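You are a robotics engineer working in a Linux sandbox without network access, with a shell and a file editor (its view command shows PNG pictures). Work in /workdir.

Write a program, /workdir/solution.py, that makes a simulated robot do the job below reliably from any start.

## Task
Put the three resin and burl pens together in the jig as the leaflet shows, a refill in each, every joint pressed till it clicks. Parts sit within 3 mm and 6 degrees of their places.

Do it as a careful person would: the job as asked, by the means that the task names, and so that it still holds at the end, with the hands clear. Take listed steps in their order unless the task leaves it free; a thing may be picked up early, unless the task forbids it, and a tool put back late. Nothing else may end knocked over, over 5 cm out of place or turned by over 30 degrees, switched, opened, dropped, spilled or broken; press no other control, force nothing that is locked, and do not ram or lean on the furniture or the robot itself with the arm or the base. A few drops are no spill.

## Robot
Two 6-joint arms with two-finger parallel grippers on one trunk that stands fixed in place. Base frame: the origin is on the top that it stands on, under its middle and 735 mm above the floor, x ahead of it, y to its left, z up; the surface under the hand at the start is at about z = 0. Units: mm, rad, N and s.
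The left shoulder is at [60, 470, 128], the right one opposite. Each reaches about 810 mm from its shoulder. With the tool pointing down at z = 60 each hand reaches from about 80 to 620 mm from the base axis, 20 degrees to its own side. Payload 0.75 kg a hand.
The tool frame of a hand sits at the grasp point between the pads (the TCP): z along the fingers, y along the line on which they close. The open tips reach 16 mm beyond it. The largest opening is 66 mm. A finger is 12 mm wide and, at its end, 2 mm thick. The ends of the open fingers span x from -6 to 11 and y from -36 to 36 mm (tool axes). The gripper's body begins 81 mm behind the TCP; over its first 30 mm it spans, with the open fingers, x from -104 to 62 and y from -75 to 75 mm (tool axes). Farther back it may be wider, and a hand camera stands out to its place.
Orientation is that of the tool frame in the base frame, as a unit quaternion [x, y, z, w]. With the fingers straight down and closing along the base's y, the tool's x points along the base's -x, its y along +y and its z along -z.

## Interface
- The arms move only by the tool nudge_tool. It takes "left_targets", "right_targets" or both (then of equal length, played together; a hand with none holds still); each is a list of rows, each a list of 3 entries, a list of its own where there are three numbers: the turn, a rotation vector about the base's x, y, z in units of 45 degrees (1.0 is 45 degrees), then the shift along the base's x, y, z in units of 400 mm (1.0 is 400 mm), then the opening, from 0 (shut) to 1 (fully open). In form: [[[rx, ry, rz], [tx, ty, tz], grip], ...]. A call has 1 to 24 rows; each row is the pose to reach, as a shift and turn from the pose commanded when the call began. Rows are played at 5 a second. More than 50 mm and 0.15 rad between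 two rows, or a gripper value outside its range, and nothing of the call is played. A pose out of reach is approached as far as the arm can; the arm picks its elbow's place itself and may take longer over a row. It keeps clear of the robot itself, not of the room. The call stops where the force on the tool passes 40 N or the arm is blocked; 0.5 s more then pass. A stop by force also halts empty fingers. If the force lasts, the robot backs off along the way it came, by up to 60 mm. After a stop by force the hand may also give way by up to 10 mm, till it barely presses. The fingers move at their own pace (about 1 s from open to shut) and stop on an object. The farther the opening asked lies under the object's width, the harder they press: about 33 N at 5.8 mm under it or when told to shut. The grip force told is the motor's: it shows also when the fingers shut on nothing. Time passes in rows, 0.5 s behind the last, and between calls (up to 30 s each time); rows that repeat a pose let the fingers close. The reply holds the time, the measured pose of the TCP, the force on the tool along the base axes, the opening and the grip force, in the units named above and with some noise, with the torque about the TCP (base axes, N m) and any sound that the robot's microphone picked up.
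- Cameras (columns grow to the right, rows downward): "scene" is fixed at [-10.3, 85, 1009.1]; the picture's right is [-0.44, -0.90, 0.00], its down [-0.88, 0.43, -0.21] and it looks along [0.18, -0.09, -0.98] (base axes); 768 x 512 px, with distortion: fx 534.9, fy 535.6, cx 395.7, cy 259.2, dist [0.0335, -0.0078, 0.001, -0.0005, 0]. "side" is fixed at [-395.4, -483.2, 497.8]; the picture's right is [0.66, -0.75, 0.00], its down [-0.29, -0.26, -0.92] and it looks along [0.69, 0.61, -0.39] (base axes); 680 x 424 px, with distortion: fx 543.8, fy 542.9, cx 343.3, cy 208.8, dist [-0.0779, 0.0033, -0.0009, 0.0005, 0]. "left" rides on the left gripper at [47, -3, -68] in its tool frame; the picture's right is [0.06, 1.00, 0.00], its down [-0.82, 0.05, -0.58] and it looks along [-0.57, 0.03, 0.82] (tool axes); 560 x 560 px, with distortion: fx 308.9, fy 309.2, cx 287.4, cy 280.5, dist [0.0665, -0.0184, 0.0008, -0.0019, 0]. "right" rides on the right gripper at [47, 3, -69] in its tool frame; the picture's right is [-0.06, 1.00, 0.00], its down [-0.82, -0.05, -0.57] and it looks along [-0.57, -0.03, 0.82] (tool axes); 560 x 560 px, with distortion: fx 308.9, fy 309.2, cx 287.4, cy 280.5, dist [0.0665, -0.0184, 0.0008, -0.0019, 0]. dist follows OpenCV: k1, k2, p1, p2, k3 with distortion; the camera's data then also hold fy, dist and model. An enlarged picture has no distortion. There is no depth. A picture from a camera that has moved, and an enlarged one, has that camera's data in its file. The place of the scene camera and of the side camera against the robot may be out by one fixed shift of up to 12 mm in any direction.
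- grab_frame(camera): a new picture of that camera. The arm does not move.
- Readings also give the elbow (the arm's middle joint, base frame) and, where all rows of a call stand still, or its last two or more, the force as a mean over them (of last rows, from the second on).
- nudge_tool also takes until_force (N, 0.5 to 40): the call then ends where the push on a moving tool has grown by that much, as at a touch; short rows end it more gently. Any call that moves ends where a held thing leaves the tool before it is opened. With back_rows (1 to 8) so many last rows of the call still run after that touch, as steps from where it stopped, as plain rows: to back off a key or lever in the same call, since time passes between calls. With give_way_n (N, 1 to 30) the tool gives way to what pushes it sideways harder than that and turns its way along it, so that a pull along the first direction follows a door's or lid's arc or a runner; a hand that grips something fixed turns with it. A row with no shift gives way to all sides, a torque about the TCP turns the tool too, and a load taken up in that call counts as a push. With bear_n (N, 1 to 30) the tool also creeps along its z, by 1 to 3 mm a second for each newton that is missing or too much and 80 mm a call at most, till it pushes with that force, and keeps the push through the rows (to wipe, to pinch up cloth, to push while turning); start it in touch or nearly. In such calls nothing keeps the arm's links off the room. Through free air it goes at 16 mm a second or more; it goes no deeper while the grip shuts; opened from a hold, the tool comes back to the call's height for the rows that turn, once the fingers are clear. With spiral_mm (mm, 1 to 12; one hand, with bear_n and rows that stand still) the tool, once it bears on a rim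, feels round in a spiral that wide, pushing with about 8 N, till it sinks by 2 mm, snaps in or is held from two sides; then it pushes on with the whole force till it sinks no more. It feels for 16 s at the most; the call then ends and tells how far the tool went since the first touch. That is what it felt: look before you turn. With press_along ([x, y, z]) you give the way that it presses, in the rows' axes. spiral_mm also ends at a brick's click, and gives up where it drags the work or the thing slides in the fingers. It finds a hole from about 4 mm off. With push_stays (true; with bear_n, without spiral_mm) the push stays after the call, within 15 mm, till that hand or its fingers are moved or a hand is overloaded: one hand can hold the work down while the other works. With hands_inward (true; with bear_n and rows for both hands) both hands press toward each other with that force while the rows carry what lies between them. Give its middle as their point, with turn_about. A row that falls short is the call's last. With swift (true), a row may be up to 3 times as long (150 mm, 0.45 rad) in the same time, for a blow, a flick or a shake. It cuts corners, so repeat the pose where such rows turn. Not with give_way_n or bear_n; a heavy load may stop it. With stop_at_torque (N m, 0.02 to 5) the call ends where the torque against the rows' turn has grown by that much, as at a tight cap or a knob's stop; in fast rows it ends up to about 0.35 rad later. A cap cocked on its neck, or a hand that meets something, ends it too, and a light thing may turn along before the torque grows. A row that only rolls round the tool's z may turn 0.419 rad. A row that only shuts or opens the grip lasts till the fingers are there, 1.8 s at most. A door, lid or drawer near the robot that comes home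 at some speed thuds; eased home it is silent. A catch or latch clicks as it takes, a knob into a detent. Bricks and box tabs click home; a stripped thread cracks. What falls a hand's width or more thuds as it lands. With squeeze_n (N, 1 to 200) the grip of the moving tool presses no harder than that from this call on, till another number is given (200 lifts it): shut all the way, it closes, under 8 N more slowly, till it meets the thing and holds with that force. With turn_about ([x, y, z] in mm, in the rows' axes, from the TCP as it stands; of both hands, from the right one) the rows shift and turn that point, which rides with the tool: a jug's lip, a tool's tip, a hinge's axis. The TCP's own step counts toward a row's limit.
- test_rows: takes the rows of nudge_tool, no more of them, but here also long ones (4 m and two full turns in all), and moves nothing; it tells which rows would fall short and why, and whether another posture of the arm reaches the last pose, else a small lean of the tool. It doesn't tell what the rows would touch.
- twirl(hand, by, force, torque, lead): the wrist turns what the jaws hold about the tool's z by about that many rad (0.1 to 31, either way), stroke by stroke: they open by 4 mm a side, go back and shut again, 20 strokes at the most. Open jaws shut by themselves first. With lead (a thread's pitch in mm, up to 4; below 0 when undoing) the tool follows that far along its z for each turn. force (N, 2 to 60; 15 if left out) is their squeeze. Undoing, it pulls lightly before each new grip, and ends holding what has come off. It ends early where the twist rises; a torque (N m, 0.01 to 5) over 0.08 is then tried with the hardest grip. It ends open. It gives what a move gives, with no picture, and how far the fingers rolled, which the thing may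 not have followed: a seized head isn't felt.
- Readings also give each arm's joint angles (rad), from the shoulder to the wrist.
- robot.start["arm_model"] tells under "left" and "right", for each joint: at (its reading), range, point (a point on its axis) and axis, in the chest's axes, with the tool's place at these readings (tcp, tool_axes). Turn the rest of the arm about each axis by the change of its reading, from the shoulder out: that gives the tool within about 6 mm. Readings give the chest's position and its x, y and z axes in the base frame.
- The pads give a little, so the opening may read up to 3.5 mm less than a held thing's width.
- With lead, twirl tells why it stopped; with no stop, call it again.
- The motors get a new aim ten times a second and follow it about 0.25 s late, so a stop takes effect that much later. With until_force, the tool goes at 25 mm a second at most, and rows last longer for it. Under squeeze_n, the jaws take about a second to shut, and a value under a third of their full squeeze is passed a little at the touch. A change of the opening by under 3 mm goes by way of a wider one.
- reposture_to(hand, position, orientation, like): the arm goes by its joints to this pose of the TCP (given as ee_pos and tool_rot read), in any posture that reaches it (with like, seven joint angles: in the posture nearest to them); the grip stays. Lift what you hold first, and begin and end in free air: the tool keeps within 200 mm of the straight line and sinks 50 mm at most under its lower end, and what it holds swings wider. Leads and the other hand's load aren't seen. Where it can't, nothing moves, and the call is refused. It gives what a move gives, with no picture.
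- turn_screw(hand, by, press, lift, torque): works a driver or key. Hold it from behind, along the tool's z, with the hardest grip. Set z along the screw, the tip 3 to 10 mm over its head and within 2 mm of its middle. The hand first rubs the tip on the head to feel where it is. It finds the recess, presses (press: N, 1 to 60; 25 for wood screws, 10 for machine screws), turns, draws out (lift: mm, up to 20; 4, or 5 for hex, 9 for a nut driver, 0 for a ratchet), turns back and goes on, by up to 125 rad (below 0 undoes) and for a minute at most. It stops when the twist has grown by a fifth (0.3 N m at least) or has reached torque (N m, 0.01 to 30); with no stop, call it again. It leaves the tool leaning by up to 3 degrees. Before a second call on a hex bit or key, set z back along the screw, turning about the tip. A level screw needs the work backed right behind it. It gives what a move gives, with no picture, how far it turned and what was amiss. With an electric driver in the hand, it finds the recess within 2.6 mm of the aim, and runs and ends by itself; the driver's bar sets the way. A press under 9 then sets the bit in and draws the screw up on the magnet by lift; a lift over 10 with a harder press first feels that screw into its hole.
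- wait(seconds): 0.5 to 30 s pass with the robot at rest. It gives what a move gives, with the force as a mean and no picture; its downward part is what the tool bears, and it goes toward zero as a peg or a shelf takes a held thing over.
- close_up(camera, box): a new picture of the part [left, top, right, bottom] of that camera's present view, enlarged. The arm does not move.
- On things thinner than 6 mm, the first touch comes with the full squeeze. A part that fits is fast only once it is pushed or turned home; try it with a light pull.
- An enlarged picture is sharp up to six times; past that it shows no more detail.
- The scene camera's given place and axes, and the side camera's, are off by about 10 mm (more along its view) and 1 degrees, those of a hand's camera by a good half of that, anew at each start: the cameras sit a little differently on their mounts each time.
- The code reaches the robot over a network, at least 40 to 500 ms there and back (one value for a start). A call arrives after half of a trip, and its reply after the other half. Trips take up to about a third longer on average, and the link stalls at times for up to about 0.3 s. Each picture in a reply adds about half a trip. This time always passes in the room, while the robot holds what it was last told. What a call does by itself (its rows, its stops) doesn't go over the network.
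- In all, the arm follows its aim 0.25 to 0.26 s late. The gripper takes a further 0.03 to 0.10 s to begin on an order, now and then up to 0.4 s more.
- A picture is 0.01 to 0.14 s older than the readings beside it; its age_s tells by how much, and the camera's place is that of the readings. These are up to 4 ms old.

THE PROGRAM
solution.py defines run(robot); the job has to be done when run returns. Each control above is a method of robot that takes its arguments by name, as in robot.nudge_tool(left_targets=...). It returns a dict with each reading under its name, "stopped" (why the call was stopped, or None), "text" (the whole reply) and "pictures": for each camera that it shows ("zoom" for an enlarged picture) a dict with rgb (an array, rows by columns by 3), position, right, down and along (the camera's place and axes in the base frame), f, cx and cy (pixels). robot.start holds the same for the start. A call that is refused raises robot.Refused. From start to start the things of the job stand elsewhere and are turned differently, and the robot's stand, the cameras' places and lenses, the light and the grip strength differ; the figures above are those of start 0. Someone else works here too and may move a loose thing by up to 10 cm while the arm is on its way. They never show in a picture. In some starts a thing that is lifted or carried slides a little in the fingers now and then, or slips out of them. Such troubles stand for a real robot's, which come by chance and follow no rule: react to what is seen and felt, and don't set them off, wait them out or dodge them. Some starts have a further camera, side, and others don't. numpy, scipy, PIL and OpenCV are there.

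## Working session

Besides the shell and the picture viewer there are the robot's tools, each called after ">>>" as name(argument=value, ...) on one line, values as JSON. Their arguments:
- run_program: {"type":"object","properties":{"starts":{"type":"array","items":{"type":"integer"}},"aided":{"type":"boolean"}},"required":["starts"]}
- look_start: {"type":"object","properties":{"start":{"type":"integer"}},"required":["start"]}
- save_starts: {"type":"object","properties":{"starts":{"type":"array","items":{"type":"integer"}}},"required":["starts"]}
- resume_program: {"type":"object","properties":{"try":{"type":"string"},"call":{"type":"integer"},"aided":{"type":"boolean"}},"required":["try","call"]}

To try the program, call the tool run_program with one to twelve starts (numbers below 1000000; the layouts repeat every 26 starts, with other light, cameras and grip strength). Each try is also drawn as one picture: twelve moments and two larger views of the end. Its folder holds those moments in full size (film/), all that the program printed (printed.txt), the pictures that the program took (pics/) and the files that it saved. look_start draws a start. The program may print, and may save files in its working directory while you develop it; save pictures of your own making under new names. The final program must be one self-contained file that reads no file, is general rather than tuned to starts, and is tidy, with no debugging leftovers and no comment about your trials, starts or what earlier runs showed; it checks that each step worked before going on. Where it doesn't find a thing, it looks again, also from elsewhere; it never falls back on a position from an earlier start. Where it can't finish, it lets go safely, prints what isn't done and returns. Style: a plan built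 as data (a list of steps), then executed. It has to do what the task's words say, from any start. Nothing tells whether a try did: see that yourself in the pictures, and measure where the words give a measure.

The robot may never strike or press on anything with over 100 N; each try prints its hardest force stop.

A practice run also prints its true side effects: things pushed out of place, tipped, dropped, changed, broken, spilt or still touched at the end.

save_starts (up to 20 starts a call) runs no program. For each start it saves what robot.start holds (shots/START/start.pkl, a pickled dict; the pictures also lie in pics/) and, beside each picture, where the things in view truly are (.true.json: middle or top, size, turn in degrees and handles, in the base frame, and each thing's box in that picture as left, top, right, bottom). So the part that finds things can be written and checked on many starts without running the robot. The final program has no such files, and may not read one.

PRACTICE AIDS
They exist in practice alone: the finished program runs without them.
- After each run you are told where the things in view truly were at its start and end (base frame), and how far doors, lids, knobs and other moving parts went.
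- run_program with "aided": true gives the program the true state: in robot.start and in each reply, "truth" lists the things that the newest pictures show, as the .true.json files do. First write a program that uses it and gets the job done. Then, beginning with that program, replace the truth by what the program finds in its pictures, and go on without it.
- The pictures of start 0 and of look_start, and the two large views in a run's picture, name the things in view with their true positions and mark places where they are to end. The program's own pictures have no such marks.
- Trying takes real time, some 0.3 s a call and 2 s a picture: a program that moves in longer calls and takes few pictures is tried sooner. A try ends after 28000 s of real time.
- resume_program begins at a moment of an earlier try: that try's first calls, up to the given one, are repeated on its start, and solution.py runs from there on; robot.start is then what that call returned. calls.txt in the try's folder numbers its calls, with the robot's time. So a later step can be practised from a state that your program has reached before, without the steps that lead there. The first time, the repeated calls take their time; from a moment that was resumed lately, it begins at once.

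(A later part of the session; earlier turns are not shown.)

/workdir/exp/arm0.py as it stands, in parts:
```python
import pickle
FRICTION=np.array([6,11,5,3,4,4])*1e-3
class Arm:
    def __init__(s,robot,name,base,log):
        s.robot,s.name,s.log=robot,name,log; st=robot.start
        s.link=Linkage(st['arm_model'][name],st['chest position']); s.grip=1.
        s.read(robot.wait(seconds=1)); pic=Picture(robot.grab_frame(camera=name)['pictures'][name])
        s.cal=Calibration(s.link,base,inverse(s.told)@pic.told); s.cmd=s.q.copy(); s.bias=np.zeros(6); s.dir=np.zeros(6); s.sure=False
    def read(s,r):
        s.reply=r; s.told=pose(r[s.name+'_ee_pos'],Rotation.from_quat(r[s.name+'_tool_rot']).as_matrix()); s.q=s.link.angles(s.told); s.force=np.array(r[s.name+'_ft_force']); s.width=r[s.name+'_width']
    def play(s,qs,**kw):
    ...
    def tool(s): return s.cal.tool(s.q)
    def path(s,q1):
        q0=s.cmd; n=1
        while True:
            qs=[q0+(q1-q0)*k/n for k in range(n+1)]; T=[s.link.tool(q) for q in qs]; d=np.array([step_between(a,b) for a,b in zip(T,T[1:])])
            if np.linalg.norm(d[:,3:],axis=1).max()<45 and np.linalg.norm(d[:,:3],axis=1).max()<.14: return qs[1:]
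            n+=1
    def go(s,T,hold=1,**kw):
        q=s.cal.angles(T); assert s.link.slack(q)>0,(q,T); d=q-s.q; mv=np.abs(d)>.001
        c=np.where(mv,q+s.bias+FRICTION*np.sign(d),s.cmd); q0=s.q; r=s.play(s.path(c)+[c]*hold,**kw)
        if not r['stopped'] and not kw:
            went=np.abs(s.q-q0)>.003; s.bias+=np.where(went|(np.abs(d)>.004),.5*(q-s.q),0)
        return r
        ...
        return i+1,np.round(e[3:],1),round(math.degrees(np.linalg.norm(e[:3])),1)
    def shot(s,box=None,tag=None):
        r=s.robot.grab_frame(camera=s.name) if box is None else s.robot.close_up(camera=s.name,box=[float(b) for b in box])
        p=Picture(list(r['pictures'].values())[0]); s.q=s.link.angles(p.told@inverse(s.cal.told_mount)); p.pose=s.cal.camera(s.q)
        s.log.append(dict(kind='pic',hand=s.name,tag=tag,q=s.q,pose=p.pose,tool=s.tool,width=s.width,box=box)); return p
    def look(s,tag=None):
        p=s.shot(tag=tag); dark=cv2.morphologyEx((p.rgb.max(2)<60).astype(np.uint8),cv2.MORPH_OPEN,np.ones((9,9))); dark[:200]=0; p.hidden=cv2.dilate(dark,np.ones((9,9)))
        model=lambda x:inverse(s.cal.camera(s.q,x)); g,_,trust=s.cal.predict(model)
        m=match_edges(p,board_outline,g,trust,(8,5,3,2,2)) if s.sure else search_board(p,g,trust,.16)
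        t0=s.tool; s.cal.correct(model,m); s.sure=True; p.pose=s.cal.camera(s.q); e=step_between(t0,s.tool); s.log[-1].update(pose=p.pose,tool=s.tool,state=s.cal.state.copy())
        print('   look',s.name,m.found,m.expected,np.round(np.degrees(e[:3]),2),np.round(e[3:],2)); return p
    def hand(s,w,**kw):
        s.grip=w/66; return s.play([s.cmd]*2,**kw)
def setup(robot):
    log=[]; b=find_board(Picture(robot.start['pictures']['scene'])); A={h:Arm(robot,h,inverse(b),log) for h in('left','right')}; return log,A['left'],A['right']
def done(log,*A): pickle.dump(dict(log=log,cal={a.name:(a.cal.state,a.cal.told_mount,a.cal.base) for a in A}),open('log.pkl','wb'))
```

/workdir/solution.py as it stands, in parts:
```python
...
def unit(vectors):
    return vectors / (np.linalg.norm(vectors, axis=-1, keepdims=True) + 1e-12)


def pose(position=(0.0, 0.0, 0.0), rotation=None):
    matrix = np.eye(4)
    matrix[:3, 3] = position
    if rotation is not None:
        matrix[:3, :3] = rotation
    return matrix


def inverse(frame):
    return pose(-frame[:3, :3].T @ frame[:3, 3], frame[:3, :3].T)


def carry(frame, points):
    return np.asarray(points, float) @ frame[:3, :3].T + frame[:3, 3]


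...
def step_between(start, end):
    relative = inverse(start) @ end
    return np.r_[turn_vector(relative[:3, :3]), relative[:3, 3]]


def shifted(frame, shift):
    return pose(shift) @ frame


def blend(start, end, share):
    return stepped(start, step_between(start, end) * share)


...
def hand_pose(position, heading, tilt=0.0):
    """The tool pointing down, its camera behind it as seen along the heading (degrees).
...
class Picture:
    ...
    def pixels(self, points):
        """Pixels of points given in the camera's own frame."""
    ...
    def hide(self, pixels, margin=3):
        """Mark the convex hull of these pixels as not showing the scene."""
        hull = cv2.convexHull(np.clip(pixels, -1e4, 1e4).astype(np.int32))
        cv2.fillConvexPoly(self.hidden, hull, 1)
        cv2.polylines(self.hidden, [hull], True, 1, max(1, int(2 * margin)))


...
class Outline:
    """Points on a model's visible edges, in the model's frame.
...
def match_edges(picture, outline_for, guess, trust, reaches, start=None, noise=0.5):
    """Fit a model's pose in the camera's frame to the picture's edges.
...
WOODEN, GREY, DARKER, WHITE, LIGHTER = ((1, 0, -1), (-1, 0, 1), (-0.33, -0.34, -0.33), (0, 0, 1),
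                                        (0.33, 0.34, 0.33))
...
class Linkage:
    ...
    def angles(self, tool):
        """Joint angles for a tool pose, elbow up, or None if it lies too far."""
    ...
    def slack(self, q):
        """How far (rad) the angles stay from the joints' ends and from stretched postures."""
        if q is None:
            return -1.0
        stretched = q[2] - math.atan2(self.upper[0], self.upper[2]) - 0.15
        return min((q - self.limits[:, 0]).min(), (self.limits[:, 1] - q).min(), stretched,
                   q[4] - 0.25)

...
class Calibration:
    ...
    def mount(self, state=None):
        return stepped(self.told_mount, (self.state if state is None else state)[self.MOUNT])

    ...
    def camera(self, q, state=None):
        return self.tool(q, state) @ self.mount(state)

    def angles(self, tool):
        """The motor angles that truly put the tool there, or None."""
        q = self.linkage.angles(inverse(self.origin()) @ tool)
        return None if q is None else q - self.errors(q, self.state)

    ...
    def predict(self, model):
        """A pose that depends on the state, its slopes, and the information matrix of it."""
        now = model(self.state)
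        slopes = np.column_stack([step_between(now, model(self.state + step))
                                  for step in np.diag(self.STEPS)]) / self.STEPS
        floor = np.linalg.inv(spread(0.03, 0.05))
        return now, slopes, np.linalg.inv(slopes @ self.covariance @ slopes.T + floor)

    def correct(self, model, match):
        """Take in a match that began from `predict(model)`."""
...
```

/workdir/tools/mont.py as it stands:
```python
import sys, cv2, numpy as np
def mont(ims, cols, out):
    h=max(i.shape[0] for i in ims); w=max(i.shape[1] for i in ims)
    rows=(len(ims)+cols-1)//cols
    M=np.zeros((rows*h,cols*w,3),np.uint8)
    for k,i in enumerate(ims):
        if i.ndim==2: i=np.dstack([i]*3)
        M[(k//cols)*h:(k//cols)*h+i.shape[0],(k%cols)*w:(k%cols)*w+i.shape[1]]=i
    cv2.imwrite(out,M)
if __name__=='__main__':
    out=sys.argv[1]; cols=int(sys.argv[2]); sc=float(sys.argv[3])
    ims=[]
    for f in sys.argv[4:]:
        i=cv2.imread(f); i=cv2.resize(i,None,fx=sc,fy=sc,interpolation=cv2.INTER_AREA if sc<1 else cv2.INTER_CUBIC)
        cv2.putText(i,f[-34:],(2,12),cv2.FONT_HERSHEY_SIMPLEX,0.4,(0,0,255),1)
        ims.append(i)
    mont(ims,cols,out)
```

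View /workdir/view/a.png

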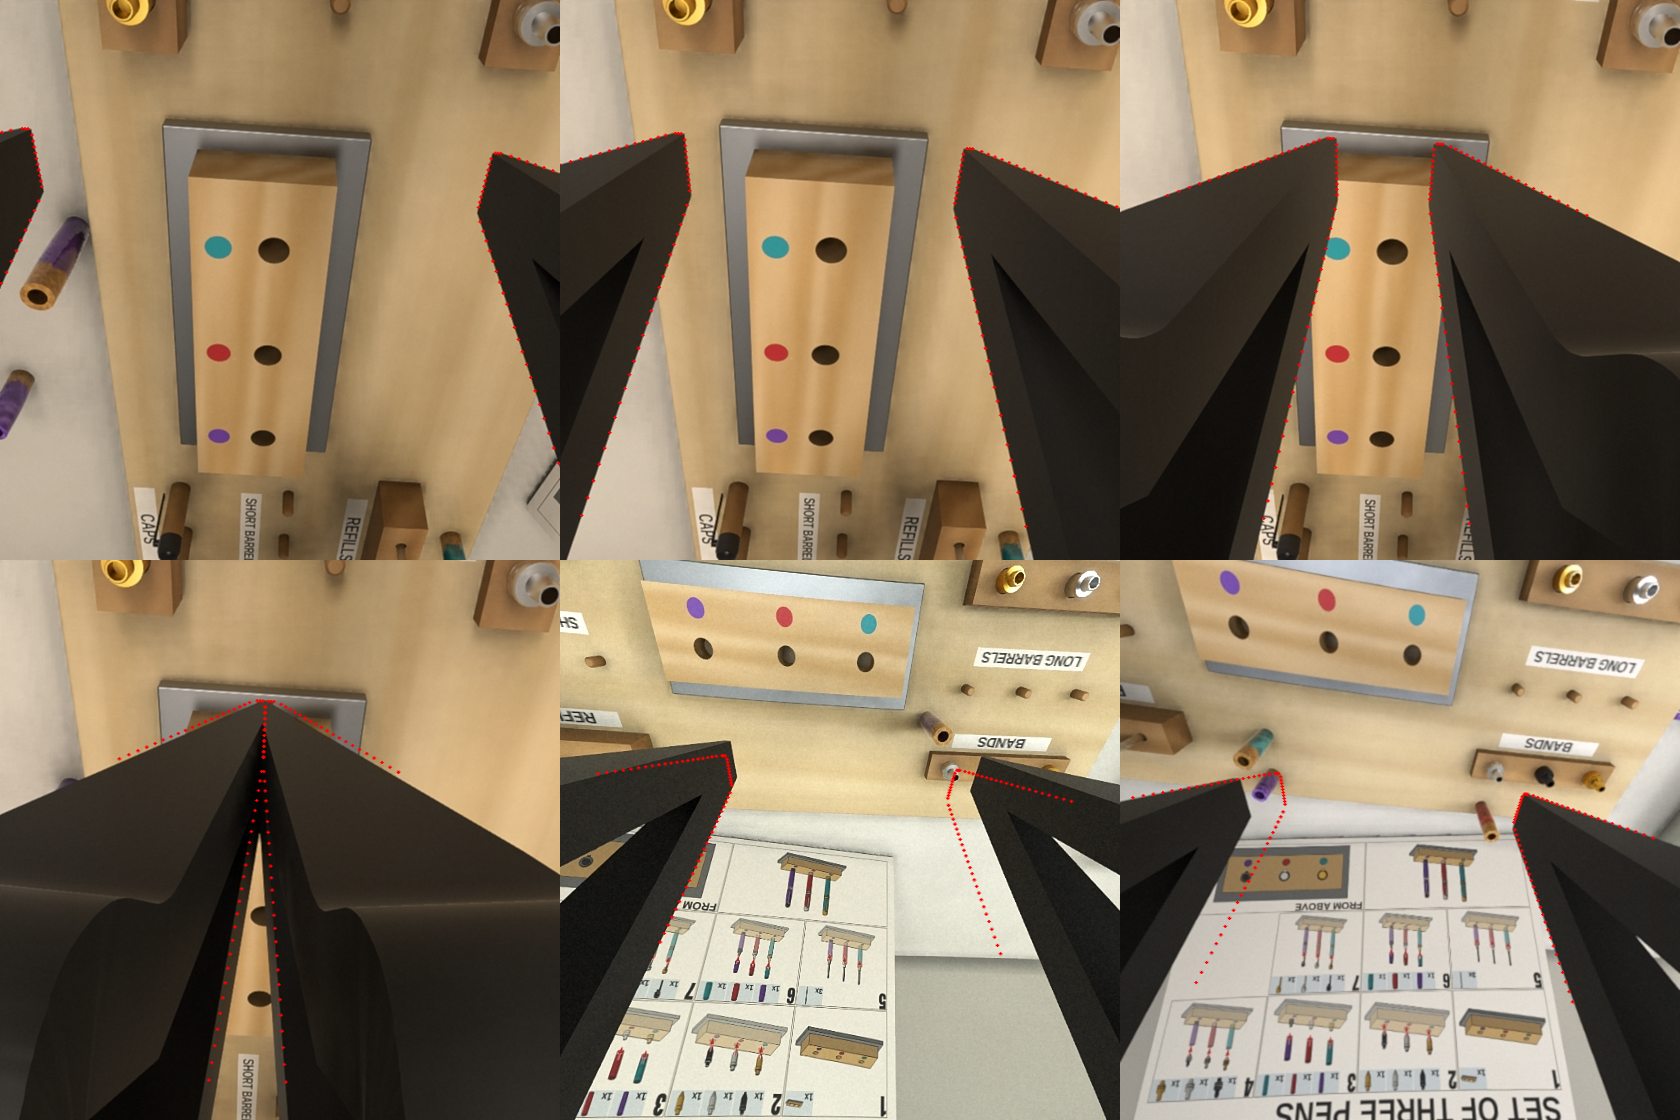

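```bash
cd /workdir; cat > src/e_fingers.py <<'E'
TIP_Z, TIP_X = 16.0, (-1.4, 8.6)


def finger_corners(opening):
    """One finger's outline as the hand's camera sees it, from its outer side round to its inner."""
    front, back = (np.array([x, opening / 2, TIP_Z]) for x in TIP_X[::-1])
    outer = front + (0, 1.6, 0)
    return np.array([outer + 30 * np.array([0.2, 0.432, -1]), outer, front, back,
                     back + 45 * np.array([-0.355, 0.097, -1])])


def finger_outline(opening):
    corners, points, tangents = finger_corners(opening), [], []
    for side in (1, -1):
        for a, b, count in zip(corners, corners[1:], (20, 3, 10, 25)):
            for share in np.arange(1, count + 1) / (count + 1):
                points.append((a + (b - a) * share) * (1, side, 1))
                tangents.append(unit(b - a) * (side, 1, side))
    return Outline(np.array(points), np.array(tangents), np.tile(DARKER, (len(points), 1)))


def hide_fingers(picture, mount, opening):
    corners = finger_corners(opening)
    solid = np.vstack([corners, corners[1] + 60 * np.array([0.2, 0.432, -1]),
                       corners[3] + 75 * np.array([-0.355, 0.097, -1]),
                       corners[3] + 75 * np.array([-0.355, 0.4, -1])])
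    for side in (1, -1):
        picture.hide(picture.pixels(carry(inverse(mount), solid * (1, side, 1))), 3)


E
python3 - <<'E'
s=open('/workdir/exp/arm0.py').read()
a=s.index("    def go(s"); b=s.index("    def shot(")
s=s[:a]+'''    def aim(s,q,d): return np.where(np.abs(d)>.0012,q+s.bias+FRICTION*np.sign(d),s.cmd)
    def go(s,T,hold=1):
        q=s.cal.angles(T); assert s.link.slack(q)>0,(q,T); d=q-s.q; c=s.aim(q,d); return s.play(s.path(c)+[c]*hold)
    def line(s,T,step=2.,hold=0,learn=True,**kw):
        T0=s.tool; e=step_between(T0,T); n=max(3,int(math.ceil(max(np.linalg.norm(e[3:])/step,np.linalg.norm(e[:3])*200/step))))
        qs=[s.cal.angles(blend(T0,T,k/n)) for k in range(1,n+1)]; d=qs[-1]-s.q; c=s.aim(qs[-1],d); gap=(c-qs[-1])-(s.cmd-s.q); lag=s.cmd-s.q
        r=s.play([q+lag+gap*min(1,(k+1)/2) for k,q in enumerate(qs)]+[c]*hold,**kw)
        if learn and not r['stopped']: s.bias+=np.where(np.abs(d)>.0012,.5*(qs[-1]-s.q),0)
        return r
    def settle(s,T,tol=.6,n=8,pt=(0,0,16)):
        o=[]
        for i in range(n):
            e=carry(s.tool,pt)-carry(T,pt); o.append(np.round(e,1).tolist())
            if np.linalg.norm(e[:2])<tol and abs(e[2])<2*tol and np.linalg.norm(step_between(T,s.tool)[:3])<.015: break
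            s.line(T,.5 if np.linalg.norm(e)<3 else 2)
        print('   settle',o)
    def fingers(s,p):
        o=finger_outline(s.width); model=lambda x:inverse(s.cal.mount(x)); g,_,tr=s.cal.predict(model)
        ms=[match_edges(p,lambda e:o,g,tr,(20,12,6,3,2),pose((x,y,z))@g) for x in(-4,4) for y in(-4,4) for z in(-10,0,10)]; m=max(ms,key=lambda m:m.found); s.cal.correct(model,m); print('   fingers',m.found,m.expected,s.cal.state[12:18])
    def watch(s,P,size,tag=None):
        p=s.ref; c=p.pixels(carry(inverse(s.cal.camera(s.q)),P)); dist=np.linalg.norm(s.cal.camera(s.q)[:3,3]-P); h=max(46,size/2/dist*309); c=np.clip(c,h,559-h)
        return s.shot((c[0]-h,c[1]-h,c[0]+h,c[1]+h),tag)
'''+s[b:]
s=s.replace("FRICTION=np.array([6,11,5,3,4,4])","FRICTION=np.array([4,10,4.5,2.5,3,3.5])")
s=s.replace("s.bias=np.zeros(6); s.dir=np.zeros(6); s.sure=False","s.bias=np.zeros(6); s.sure=False; s.ref=pic; s.fingers(pic)")
s=s.replace("dark=cv2.morphologyEx((p.rgb.max(2)<60).astype(np.uint8),cv2.MORPH_OPEN,np.ones((9,9))); dark[:200]=0; p.hidden=cv2.dilate(dark,np.ones((9,9)))","hide_fingers(p,s.cal.mount(),s.width)")
s+='''
def grasp(P,h,t=0,z=12.):
    T=hand_pose((0,0,0),h,t); return shifted(T,np.array(P)-carry(T,(3.3,0,z)))
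def pick(A,G,w=30):
    A.hand(w); A.go(shifted(G,(0,0,70))); A.line(shifted(G,(0,0,35)),6); A.look(); A.line(G,4); A.settle(G); A.shot((150,110,430,390),'pre'); A.hand(0); A.play([A.cmd]*2); print('width',A.width,A.reply[A.name+'_grip_force'],A.tool[:3,3]-G[:3,3]); return A.tool
def lower(A,T,dz,step,fmax=25):
    z0=T[2,3]; lag=None
    for k in range(1,int(dz/step)+1):
        q=A.cal.angles(shifted(T,(0,0,-k*step)))
        if lag is None: lag=A.aim(q,q-A.q)-q
        c=A.cmd; r=A.play([c+(q+lag-c)*u for u in(1/3,2/3,1)]); print('   cmd',-k*step,'at',carry(A.tool,(3.3,0,12))-carry(T,(3.3,0,12)),'F',A.force,'dq',(A.cmd-lag-A.q)*1e3,A.width)
        if r['stopped'] or A.force[2]>fmax or 'click' in r['text']: break
'''
open('/workdir/exp/arm0.py','w').write(s)
E
cat > exp/e5.py <<'E'
def run(robot):
    np.set_printoptions(suppress=True,linewidth=250,precision=1)
    log,L,R=setup(robot)
    try:
        R.go(hand_pose((-20,-300,230),0))
        for p,h,t in [((-20,30,210),0,0),((-30,130,190),-80,20)]: L.go(hand_pose(p,h,t)); L.look()
        L.go(hand_pose((-73,200,190),0,0))
        for p,h,t in [((-20,-120,210),20,0),((-19,-75,135),90,52)]: R.go(hand_pose(p,h,t)); R.look()
        G=pick(L,grasp((-73,160,50),0)); L.line(shifted(G,(0,0,60)),4)
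        T=grasp((-19,62,110),0); L.go(T); L.look(); L.shot((150,110,430,390),'held'); R.look(); R.watch(np.array([-19,62,100]),70,'nib')
        T=grasp((-19,62,85),0); L.line(T,2); L.settle(T)
        lower(L,T,46,2); R.watch(np.array([-19,62,60]),70,'nib in'); L.shot((150,110,430,390),'in')
        L.cmd=L.cmd; L.line(L.tool,learn=False); L.hand(25); L.line(shifted(L.tool,(0,0,60)),5); R.watch(np.array([-19,62,60]),50,'nib left')
        G=pick(L,grasp((118-290,171-25,42),0)); L.line(shifted(G,(0,0,100)),6)
        T=grasp((-19,62,140),0); L.go(T); L.look(); L.shot((150,90,430,370),'held'); R.watch(np.array([-19,62,125]),80,'barrel')
    finally: done(log,L,R)
E
cat src/*.py exp/arm0.py exp/e5.py > solution.py
```

```text
(no output)
```

>>> run_program(starts=[0])

```text
start 0: the program ran to its end; ended at 108 s after 80 calls; force stops 0; side effects: pn long teal is still touched; picture: runs/008_start0/film.png
truly, at the start (base frame, mm): gold nib middle [217.0, 185.0, 41.0], turned -90.0 degrees; ink refill middle [363.0, -136.0, 71.0], turned -90.0 degrees; silver nib middle [217.0, 237.0, 41.0], turned -90.0 degrees; ink refill middle [364.0, -188.0, 71.0], turned -90.0 degrees; black nib middle [217.0, 289.0, 41.0], turned -90.0 degrees; ink refill middle [364.0, -239.0, 71.0], turned -90.0 degrees; long teal barrel middle [118.0, 171.0, 29.0], turned -33.0 degrees; gold band middle [363.0, 289.0, 38.0], turned -90.0 degrees; short teal barrel middle [410.0, -177.0, 39.0], turned 100.0 degrees; gold clip cap middle [215.0, -187.0, 46.0], turned -90.0 degrees; long red barrel middle [422.0, 290.0, 47.0], turned 25.0 degrees; silver band middle [363.0, 185.0, 38.0], turned -90.0 degrees; short red barrel middle [279.0, -313.0, 21.0],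 turned 137.0 degrees; silver clip cap middle [215.0, -239.0, 46.0], turned -90.0 degrees; long purple barrel middle [167.0, 58.0, 29.0], turned -35.0 degrees; black band middle [363.0, 237.0, 38.0], turned -90.0 degrees
truly, at the end (base frame, mm): gold nib middle [271.0, 87.0, 49.0], turned -92.0 degrees; ink refill middle [363.0, -136.0, 71.0], turned -90.0 degrees; silver nib middle [217.0, 237.0, 41.0], turned -90.0 degrees; ink refill middle [364.0, -188.0, 71.0], turned -90.0 degrees; black nib middle [217.0, 289.0, 41.0], turned -90.0 degrees; ink refill middle [364.0, -239.0, 71.0], turned -90.0 degrees; long teal barrel middle [273.0, 88.0, 122.0], turned -33.0 degrees; gold band middle [363.0, 289.0, 38.0], turned -90.0 degrees; short teal barrel middle [410.0, -177.0, 39.0], turned 100.0 degrees; gold clip cap middle [215.0, -187.0, 46.0], turned -90.0 degrees; long red barrel middle [422.0, 290.0, 47.0], turned 25.0 degrees; silver band middle [363.0, 185.0, 38.0], turned -90.0 degrees; short red barrel middle [279.0, -313.0, 21.0], turned 137.0 degrees; silver clip cap middle [215.0, -239.0, 46.0], turned -90.0 degrees; long purple barrel middle [167.0, 58.0, 29.0], turned -35.0 degrees; black band middle [363.0, 237.0, 38.0], turned -90.0 degrees
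ook right 447 523 [-0. -0. -0.] [0.1 0.  0.1]
   settle [[1.4, -1.2, -3.5], [0.9, 0.9, -3.9], [-0.6, 1.7, -2.4], [-1.2, 0.7, -0.8], [-0.6, -0.2, 0.6]]
   cmd -2 at [ 0.4 -1.7 -0.7] F [-0.7  0.2  0.8] dq [ 0.3  1.6  2.3  1.5  4.3 -4.3] 11.3
   cmd -4 at [ 0.6 -1.5 -2.1] F [ 0.2 -1.7  2.1] dq [ 0.2  1.2  5.   0.5  0.1 -3.9] 11.3
   cmd -6 at [ 0.6 -1.6 -4.1] F [-0.4  0.   1.9] dq [-0.1  2.1  3.6  1.4  2.4 -4.3] 11.3
   cmd -8 at [ 0.7 -1.6 -5.8] F [ 1.2 -1.4  1.9] dq [ 0.1  1.2  5.8  0.3 -0.6 -3.6] 11.3
   cmd -10 at [ 1.  -1.2 -8.2] F [-0.3 -0.9  2.3] dq [-0.9  1.5  3.9  0.3  0.9 -4.4] 11.3
   cmd -12 at [ 0.9 -1.2 -9.7] F [ 0.4 -1.9  2.2] dq [-0.6  2.1  4.9  0.2 -0.6 -3.9] 11.3
   cmd -14 at [  1.   -1.3 -11.8] F [-0.2  0.1  2.1] dq [-0.7  1.6  5.2  0.1 -0.5 -3.8] 11.3
   cmd -16 at [  0.4  -0.7 -14.1] F [-0.4 -1.2  2.5] dq [-0.5  2.3  3.3  0.9 -1.9 -3.6] 11.3
   cmd -18 at [  0.4  -0.3 -16.4] F [0.  1.2 3.9] dq [-0.9  3.1  1.   0.8 -0.4 -1.8] 11.3
   cmd -20 at [  0.6  -0.4 -18.6] F [-0.8  0.9  3.4] dq [-1.5  0.3  4.4  1.6 -3.7 -2.5] 11.3
   cmd -22 at [  0.2  -0.2 -20.8] F [-0.9 -0.1  3.3] dq [-0.5  3.1 -0.4  0.6  0.9 -0.9] 11.3
   cmd -24 at [  0.4  -0.4 -22.7] F [-0.5  0.9  3.2] dq [-1.5  1.7  1.8  2.4 -0.9 -2.5] 11.3
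   cmd -26 at [  0.4  -0.4 -23.5] F [-0.1  0.   3.6] dq [-1.5  3.3  3.6  2.4 -4.3 -2.4] 11.3
   cmd -28 at [  0.4  -0.4 -26.1] F [0.4 1.3 3.6] dq [-0.9  4.4 -0.3  1.3  1.2 -1.1] 11.3
   cmd -30 at [  0.   -0.6 -27.3] F [-1.3  1.8  5.8] dq [-0.4  3.6  4.1  2.2 -5.  -0.8] 11.3
   cmd -32 at [  0.1  -0.7 -27.4] F [0.  0.6 9.6] dq [ 0.1  7.5  4.7  1.2 -6.9  0.1] 11.3
   cmd -34 at [ -0.   -0.8 -27.5] F [-1.8  0.  12.9] dq [-0.1 11.   6.   2.3 -9.9 -0.4] 11.3
   cmd -36 at [ -0.   -1.  -27.6] F [-1.4  1.5 15.2] dq [ -0.8  15.6   5.9   4.3 -10.9  -1.9] 11.3
   cmd -38 at [  0.   -1.1 -27.6] F [-2.   2.5 17. ] dq [ -0.4  19.8   6.5   3.4 -13.   -1. ] 11.3
   cmd -40 at [  0.   -1.2 -27.7] F [-1.8  2.7 19.4] dq [ -0.7  23.2   7.9   4.4 -16.1  -1.7] 11.3
   cmd -42 at [  0.6  -1.  -28. ] F [-2.7  4.4 18.5] dq [ -1.1  26.1   9.5   2.4 -19.5  -1.3] 11.3
   cmd -44 at [  0.7  -1.  -28.4] F [-2.9  4.  23.6] dq [ -1.3  28.3  11.8   2.4 -24.1  -1.4] 11.3
   cmd -46 at [  0.7  -1.1 -28.4] F [-3.2  5.3 25.8] dq [ -0.9  32.6  12.3   1.5 -26.1  -0.5] 11.3
   look left 163 228 [-0.1 -0.  -0. ] [0.3 0.1 0.1]
   settle [[-0.0, -0.5, 3.6], [0.5, -0.4, 1.3], [0.3, 0.3, 0.6]]
width 14.4 33.3 [ 0.5  0.5 -0.3]
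   look left 285 317 [ 0.  -0.   0.1] [ 0.3  0.  -0.1]
```

```bash
cd /workdir; d=$(ls -d runs/* | tail -1); echo $d; head -32 $d/printed.txt;  python3 tools/mont.py view/a.png 3 1 $(ls $d/pics/*zoom.png)
```

```text
runs/008_start0
   fingers 116 116 [0.  0.  0.  3.7 0.9 2.4]
   fingers 114 116 [ 0.  -0.   0.   4.4  2.5 -2.3]
   look left 444 460 [-0.4  2.5 -0.6] [-13.8  -0.3   0.6]
   look left 541 650 [ 0.3  0.1 -0.3] [1.  0.9 0.2]
   look right 411 423 [ 0.3  1.4 -0.5] [ -9.3 -14.7  -0.8]
   look right 432 521 [-0.2  0.1 -0.1] [ 1.1 -0.2 -0.1]
   look left 256 282 [-0.  -0.  -0.1] [ 0.1 -0.   0.4]
   settle [[-1.0, 0.8, 1.1], [-1.5, 2.2, 0.1], [-1.7, 2.0, -0.9], [-0.2, 0.4, -0.3]]
width 11.3 33.1 [ 0.3  0.2 -0.3]
   look left 201 242 [-0.  0.  0.] [-0.2 -0.1  0.3]
   look right 447 523 [-0. -0. -0.] [0.1 0.  0.1]
   settle [[1.4, -1.2, -3.5], [0.9, 0.9, -3.9], [-0.6, 1.7, -2.4], [-1.2, 0.7, -0.8], [-0.6, -0.2, 0.6]]
   cmd -2 at [ 0.4 -1.7 -0.7] F [-0.7  0.2  0.8] dq [ 0.3  1.6  2.3  1.5  4.3 -4.3] 11.3
   cmd -4 at [ 0.6 -1.5 -2.1] F [ 0.2 -1.7  2.1] dq [ 0.2  1.2  5.   0.5  0.1 -3.9] 11.3
   cmd -6 at [ 0.6 -1.6 -4.1] F [-0.4  0.   1.9] dq [-0.1  2.1  3.6  1.4  2.4 -4.3] 11.3
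   cmd -8 at [ 0.7 -1.6 -5.8] F [ 1.2 -1.4  1.9] dq [ 0.1  1.2  5.8  0.3 -0.6 -3.6] 11.3
   cmd -10 at [ 1.  -1.2 -8.2] F [-0.3 -0.9  2.3] dq [-0.9  1.5  3.9  0.3  0.9 -4.4] 11.3
   cmd -12 at [ 0.9 -1.2 -9.7] F [ 0.4 -1.9  2.2] dq [-0.6  2.1  4.9  0.2 -0.6 -3.9] 11.3
   cmd -14 at [  1.   -1.3 -11.8] F [-0.2  0.1  2.1] dq [-0.7  1.6  5.2  0.1 -0.5 -3.8] 11.3
   cmd -16 at [  0.4  -0.7 -14.1] F [-0.4 -1.2  2.5] dq [-0.5  2.3  3.3  0.9 -1.9 -3.6] 11.3
   cmd -18 at [  0.4  -0.3 -16.4] F [0.  1.2 3.9] dq [-0.9  3.1  1.   0.8 -0.4 -1.8] 11.3
   cmd -20 at [  0.6  -0.4 -18.6] F [-0.8  0.9  3.4] dq [-1.5  0.3  4.4  1.6 -3.7 -2.5] 11.3
   cmd -22 at [  0.2  -0.2 -20.8] F [-0.9 -0.1  3.3] dq [-0.5  3.1 -0.4  0.6  0.9 -0.9] 11.3
   cmd -24 at [  0.4  -0.4 -22.7] F [-0.5  0.9  3.2] dq [-1.5  1.7  1.8  2.4 -0.9 -2.5] 11.3
   cmd -26 at [  0.4  -0.4 -23.5] F [-0.1  0.   3.6] dq [-1.5  3.3  3.6  2.4 -4.3 -2.4] 11.3
   cmd -28 at [  0.4  -0.4 -26.1] F [0.4 1.3 3.6] dq [-0.9  4.4 -0.3  1.3  1.2 -1.1] 11.3
   cmd -30 at [  0.   -0.6 -27.3] F [-1.3  1.8  5.8] dq [-0.4  3.6  4.1  2.2 -5.  -0.8] 11.3
   cmd -32 at [  0.1  -0.7 -27.4] F [0.  0.6 9.6] dq [ 0.1  7.5  4.7  1.2 -6.9  0.1] 11.3
   cmd -34 at [ -0.   -0.8 -27.5] F [-1.8  0.  12.9] dq [-0.1 11.   6.   2.3 -9.9 -0.4] 11.3
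   cmd -36 at [ -0.   -1.  -27.6] F [-1.4  1.5 15.2] dq [ -0.8  15.6   5.9   4.3 -10.9  -1.9] 11.3
   cmd -38 at [  0.   -1.1 -27.6] F [-2.   2.5 17. ] dq [ -0.4  19.8   6.5   3.4 -13.   -1. ] 11.3
   cmd -40 at [  0.   -1.2 -27.7] F [-1.8  2.7 19.4] dq [ -0.7  23.2   7.9   4.4 -16.1  -1.7] 11.3
```

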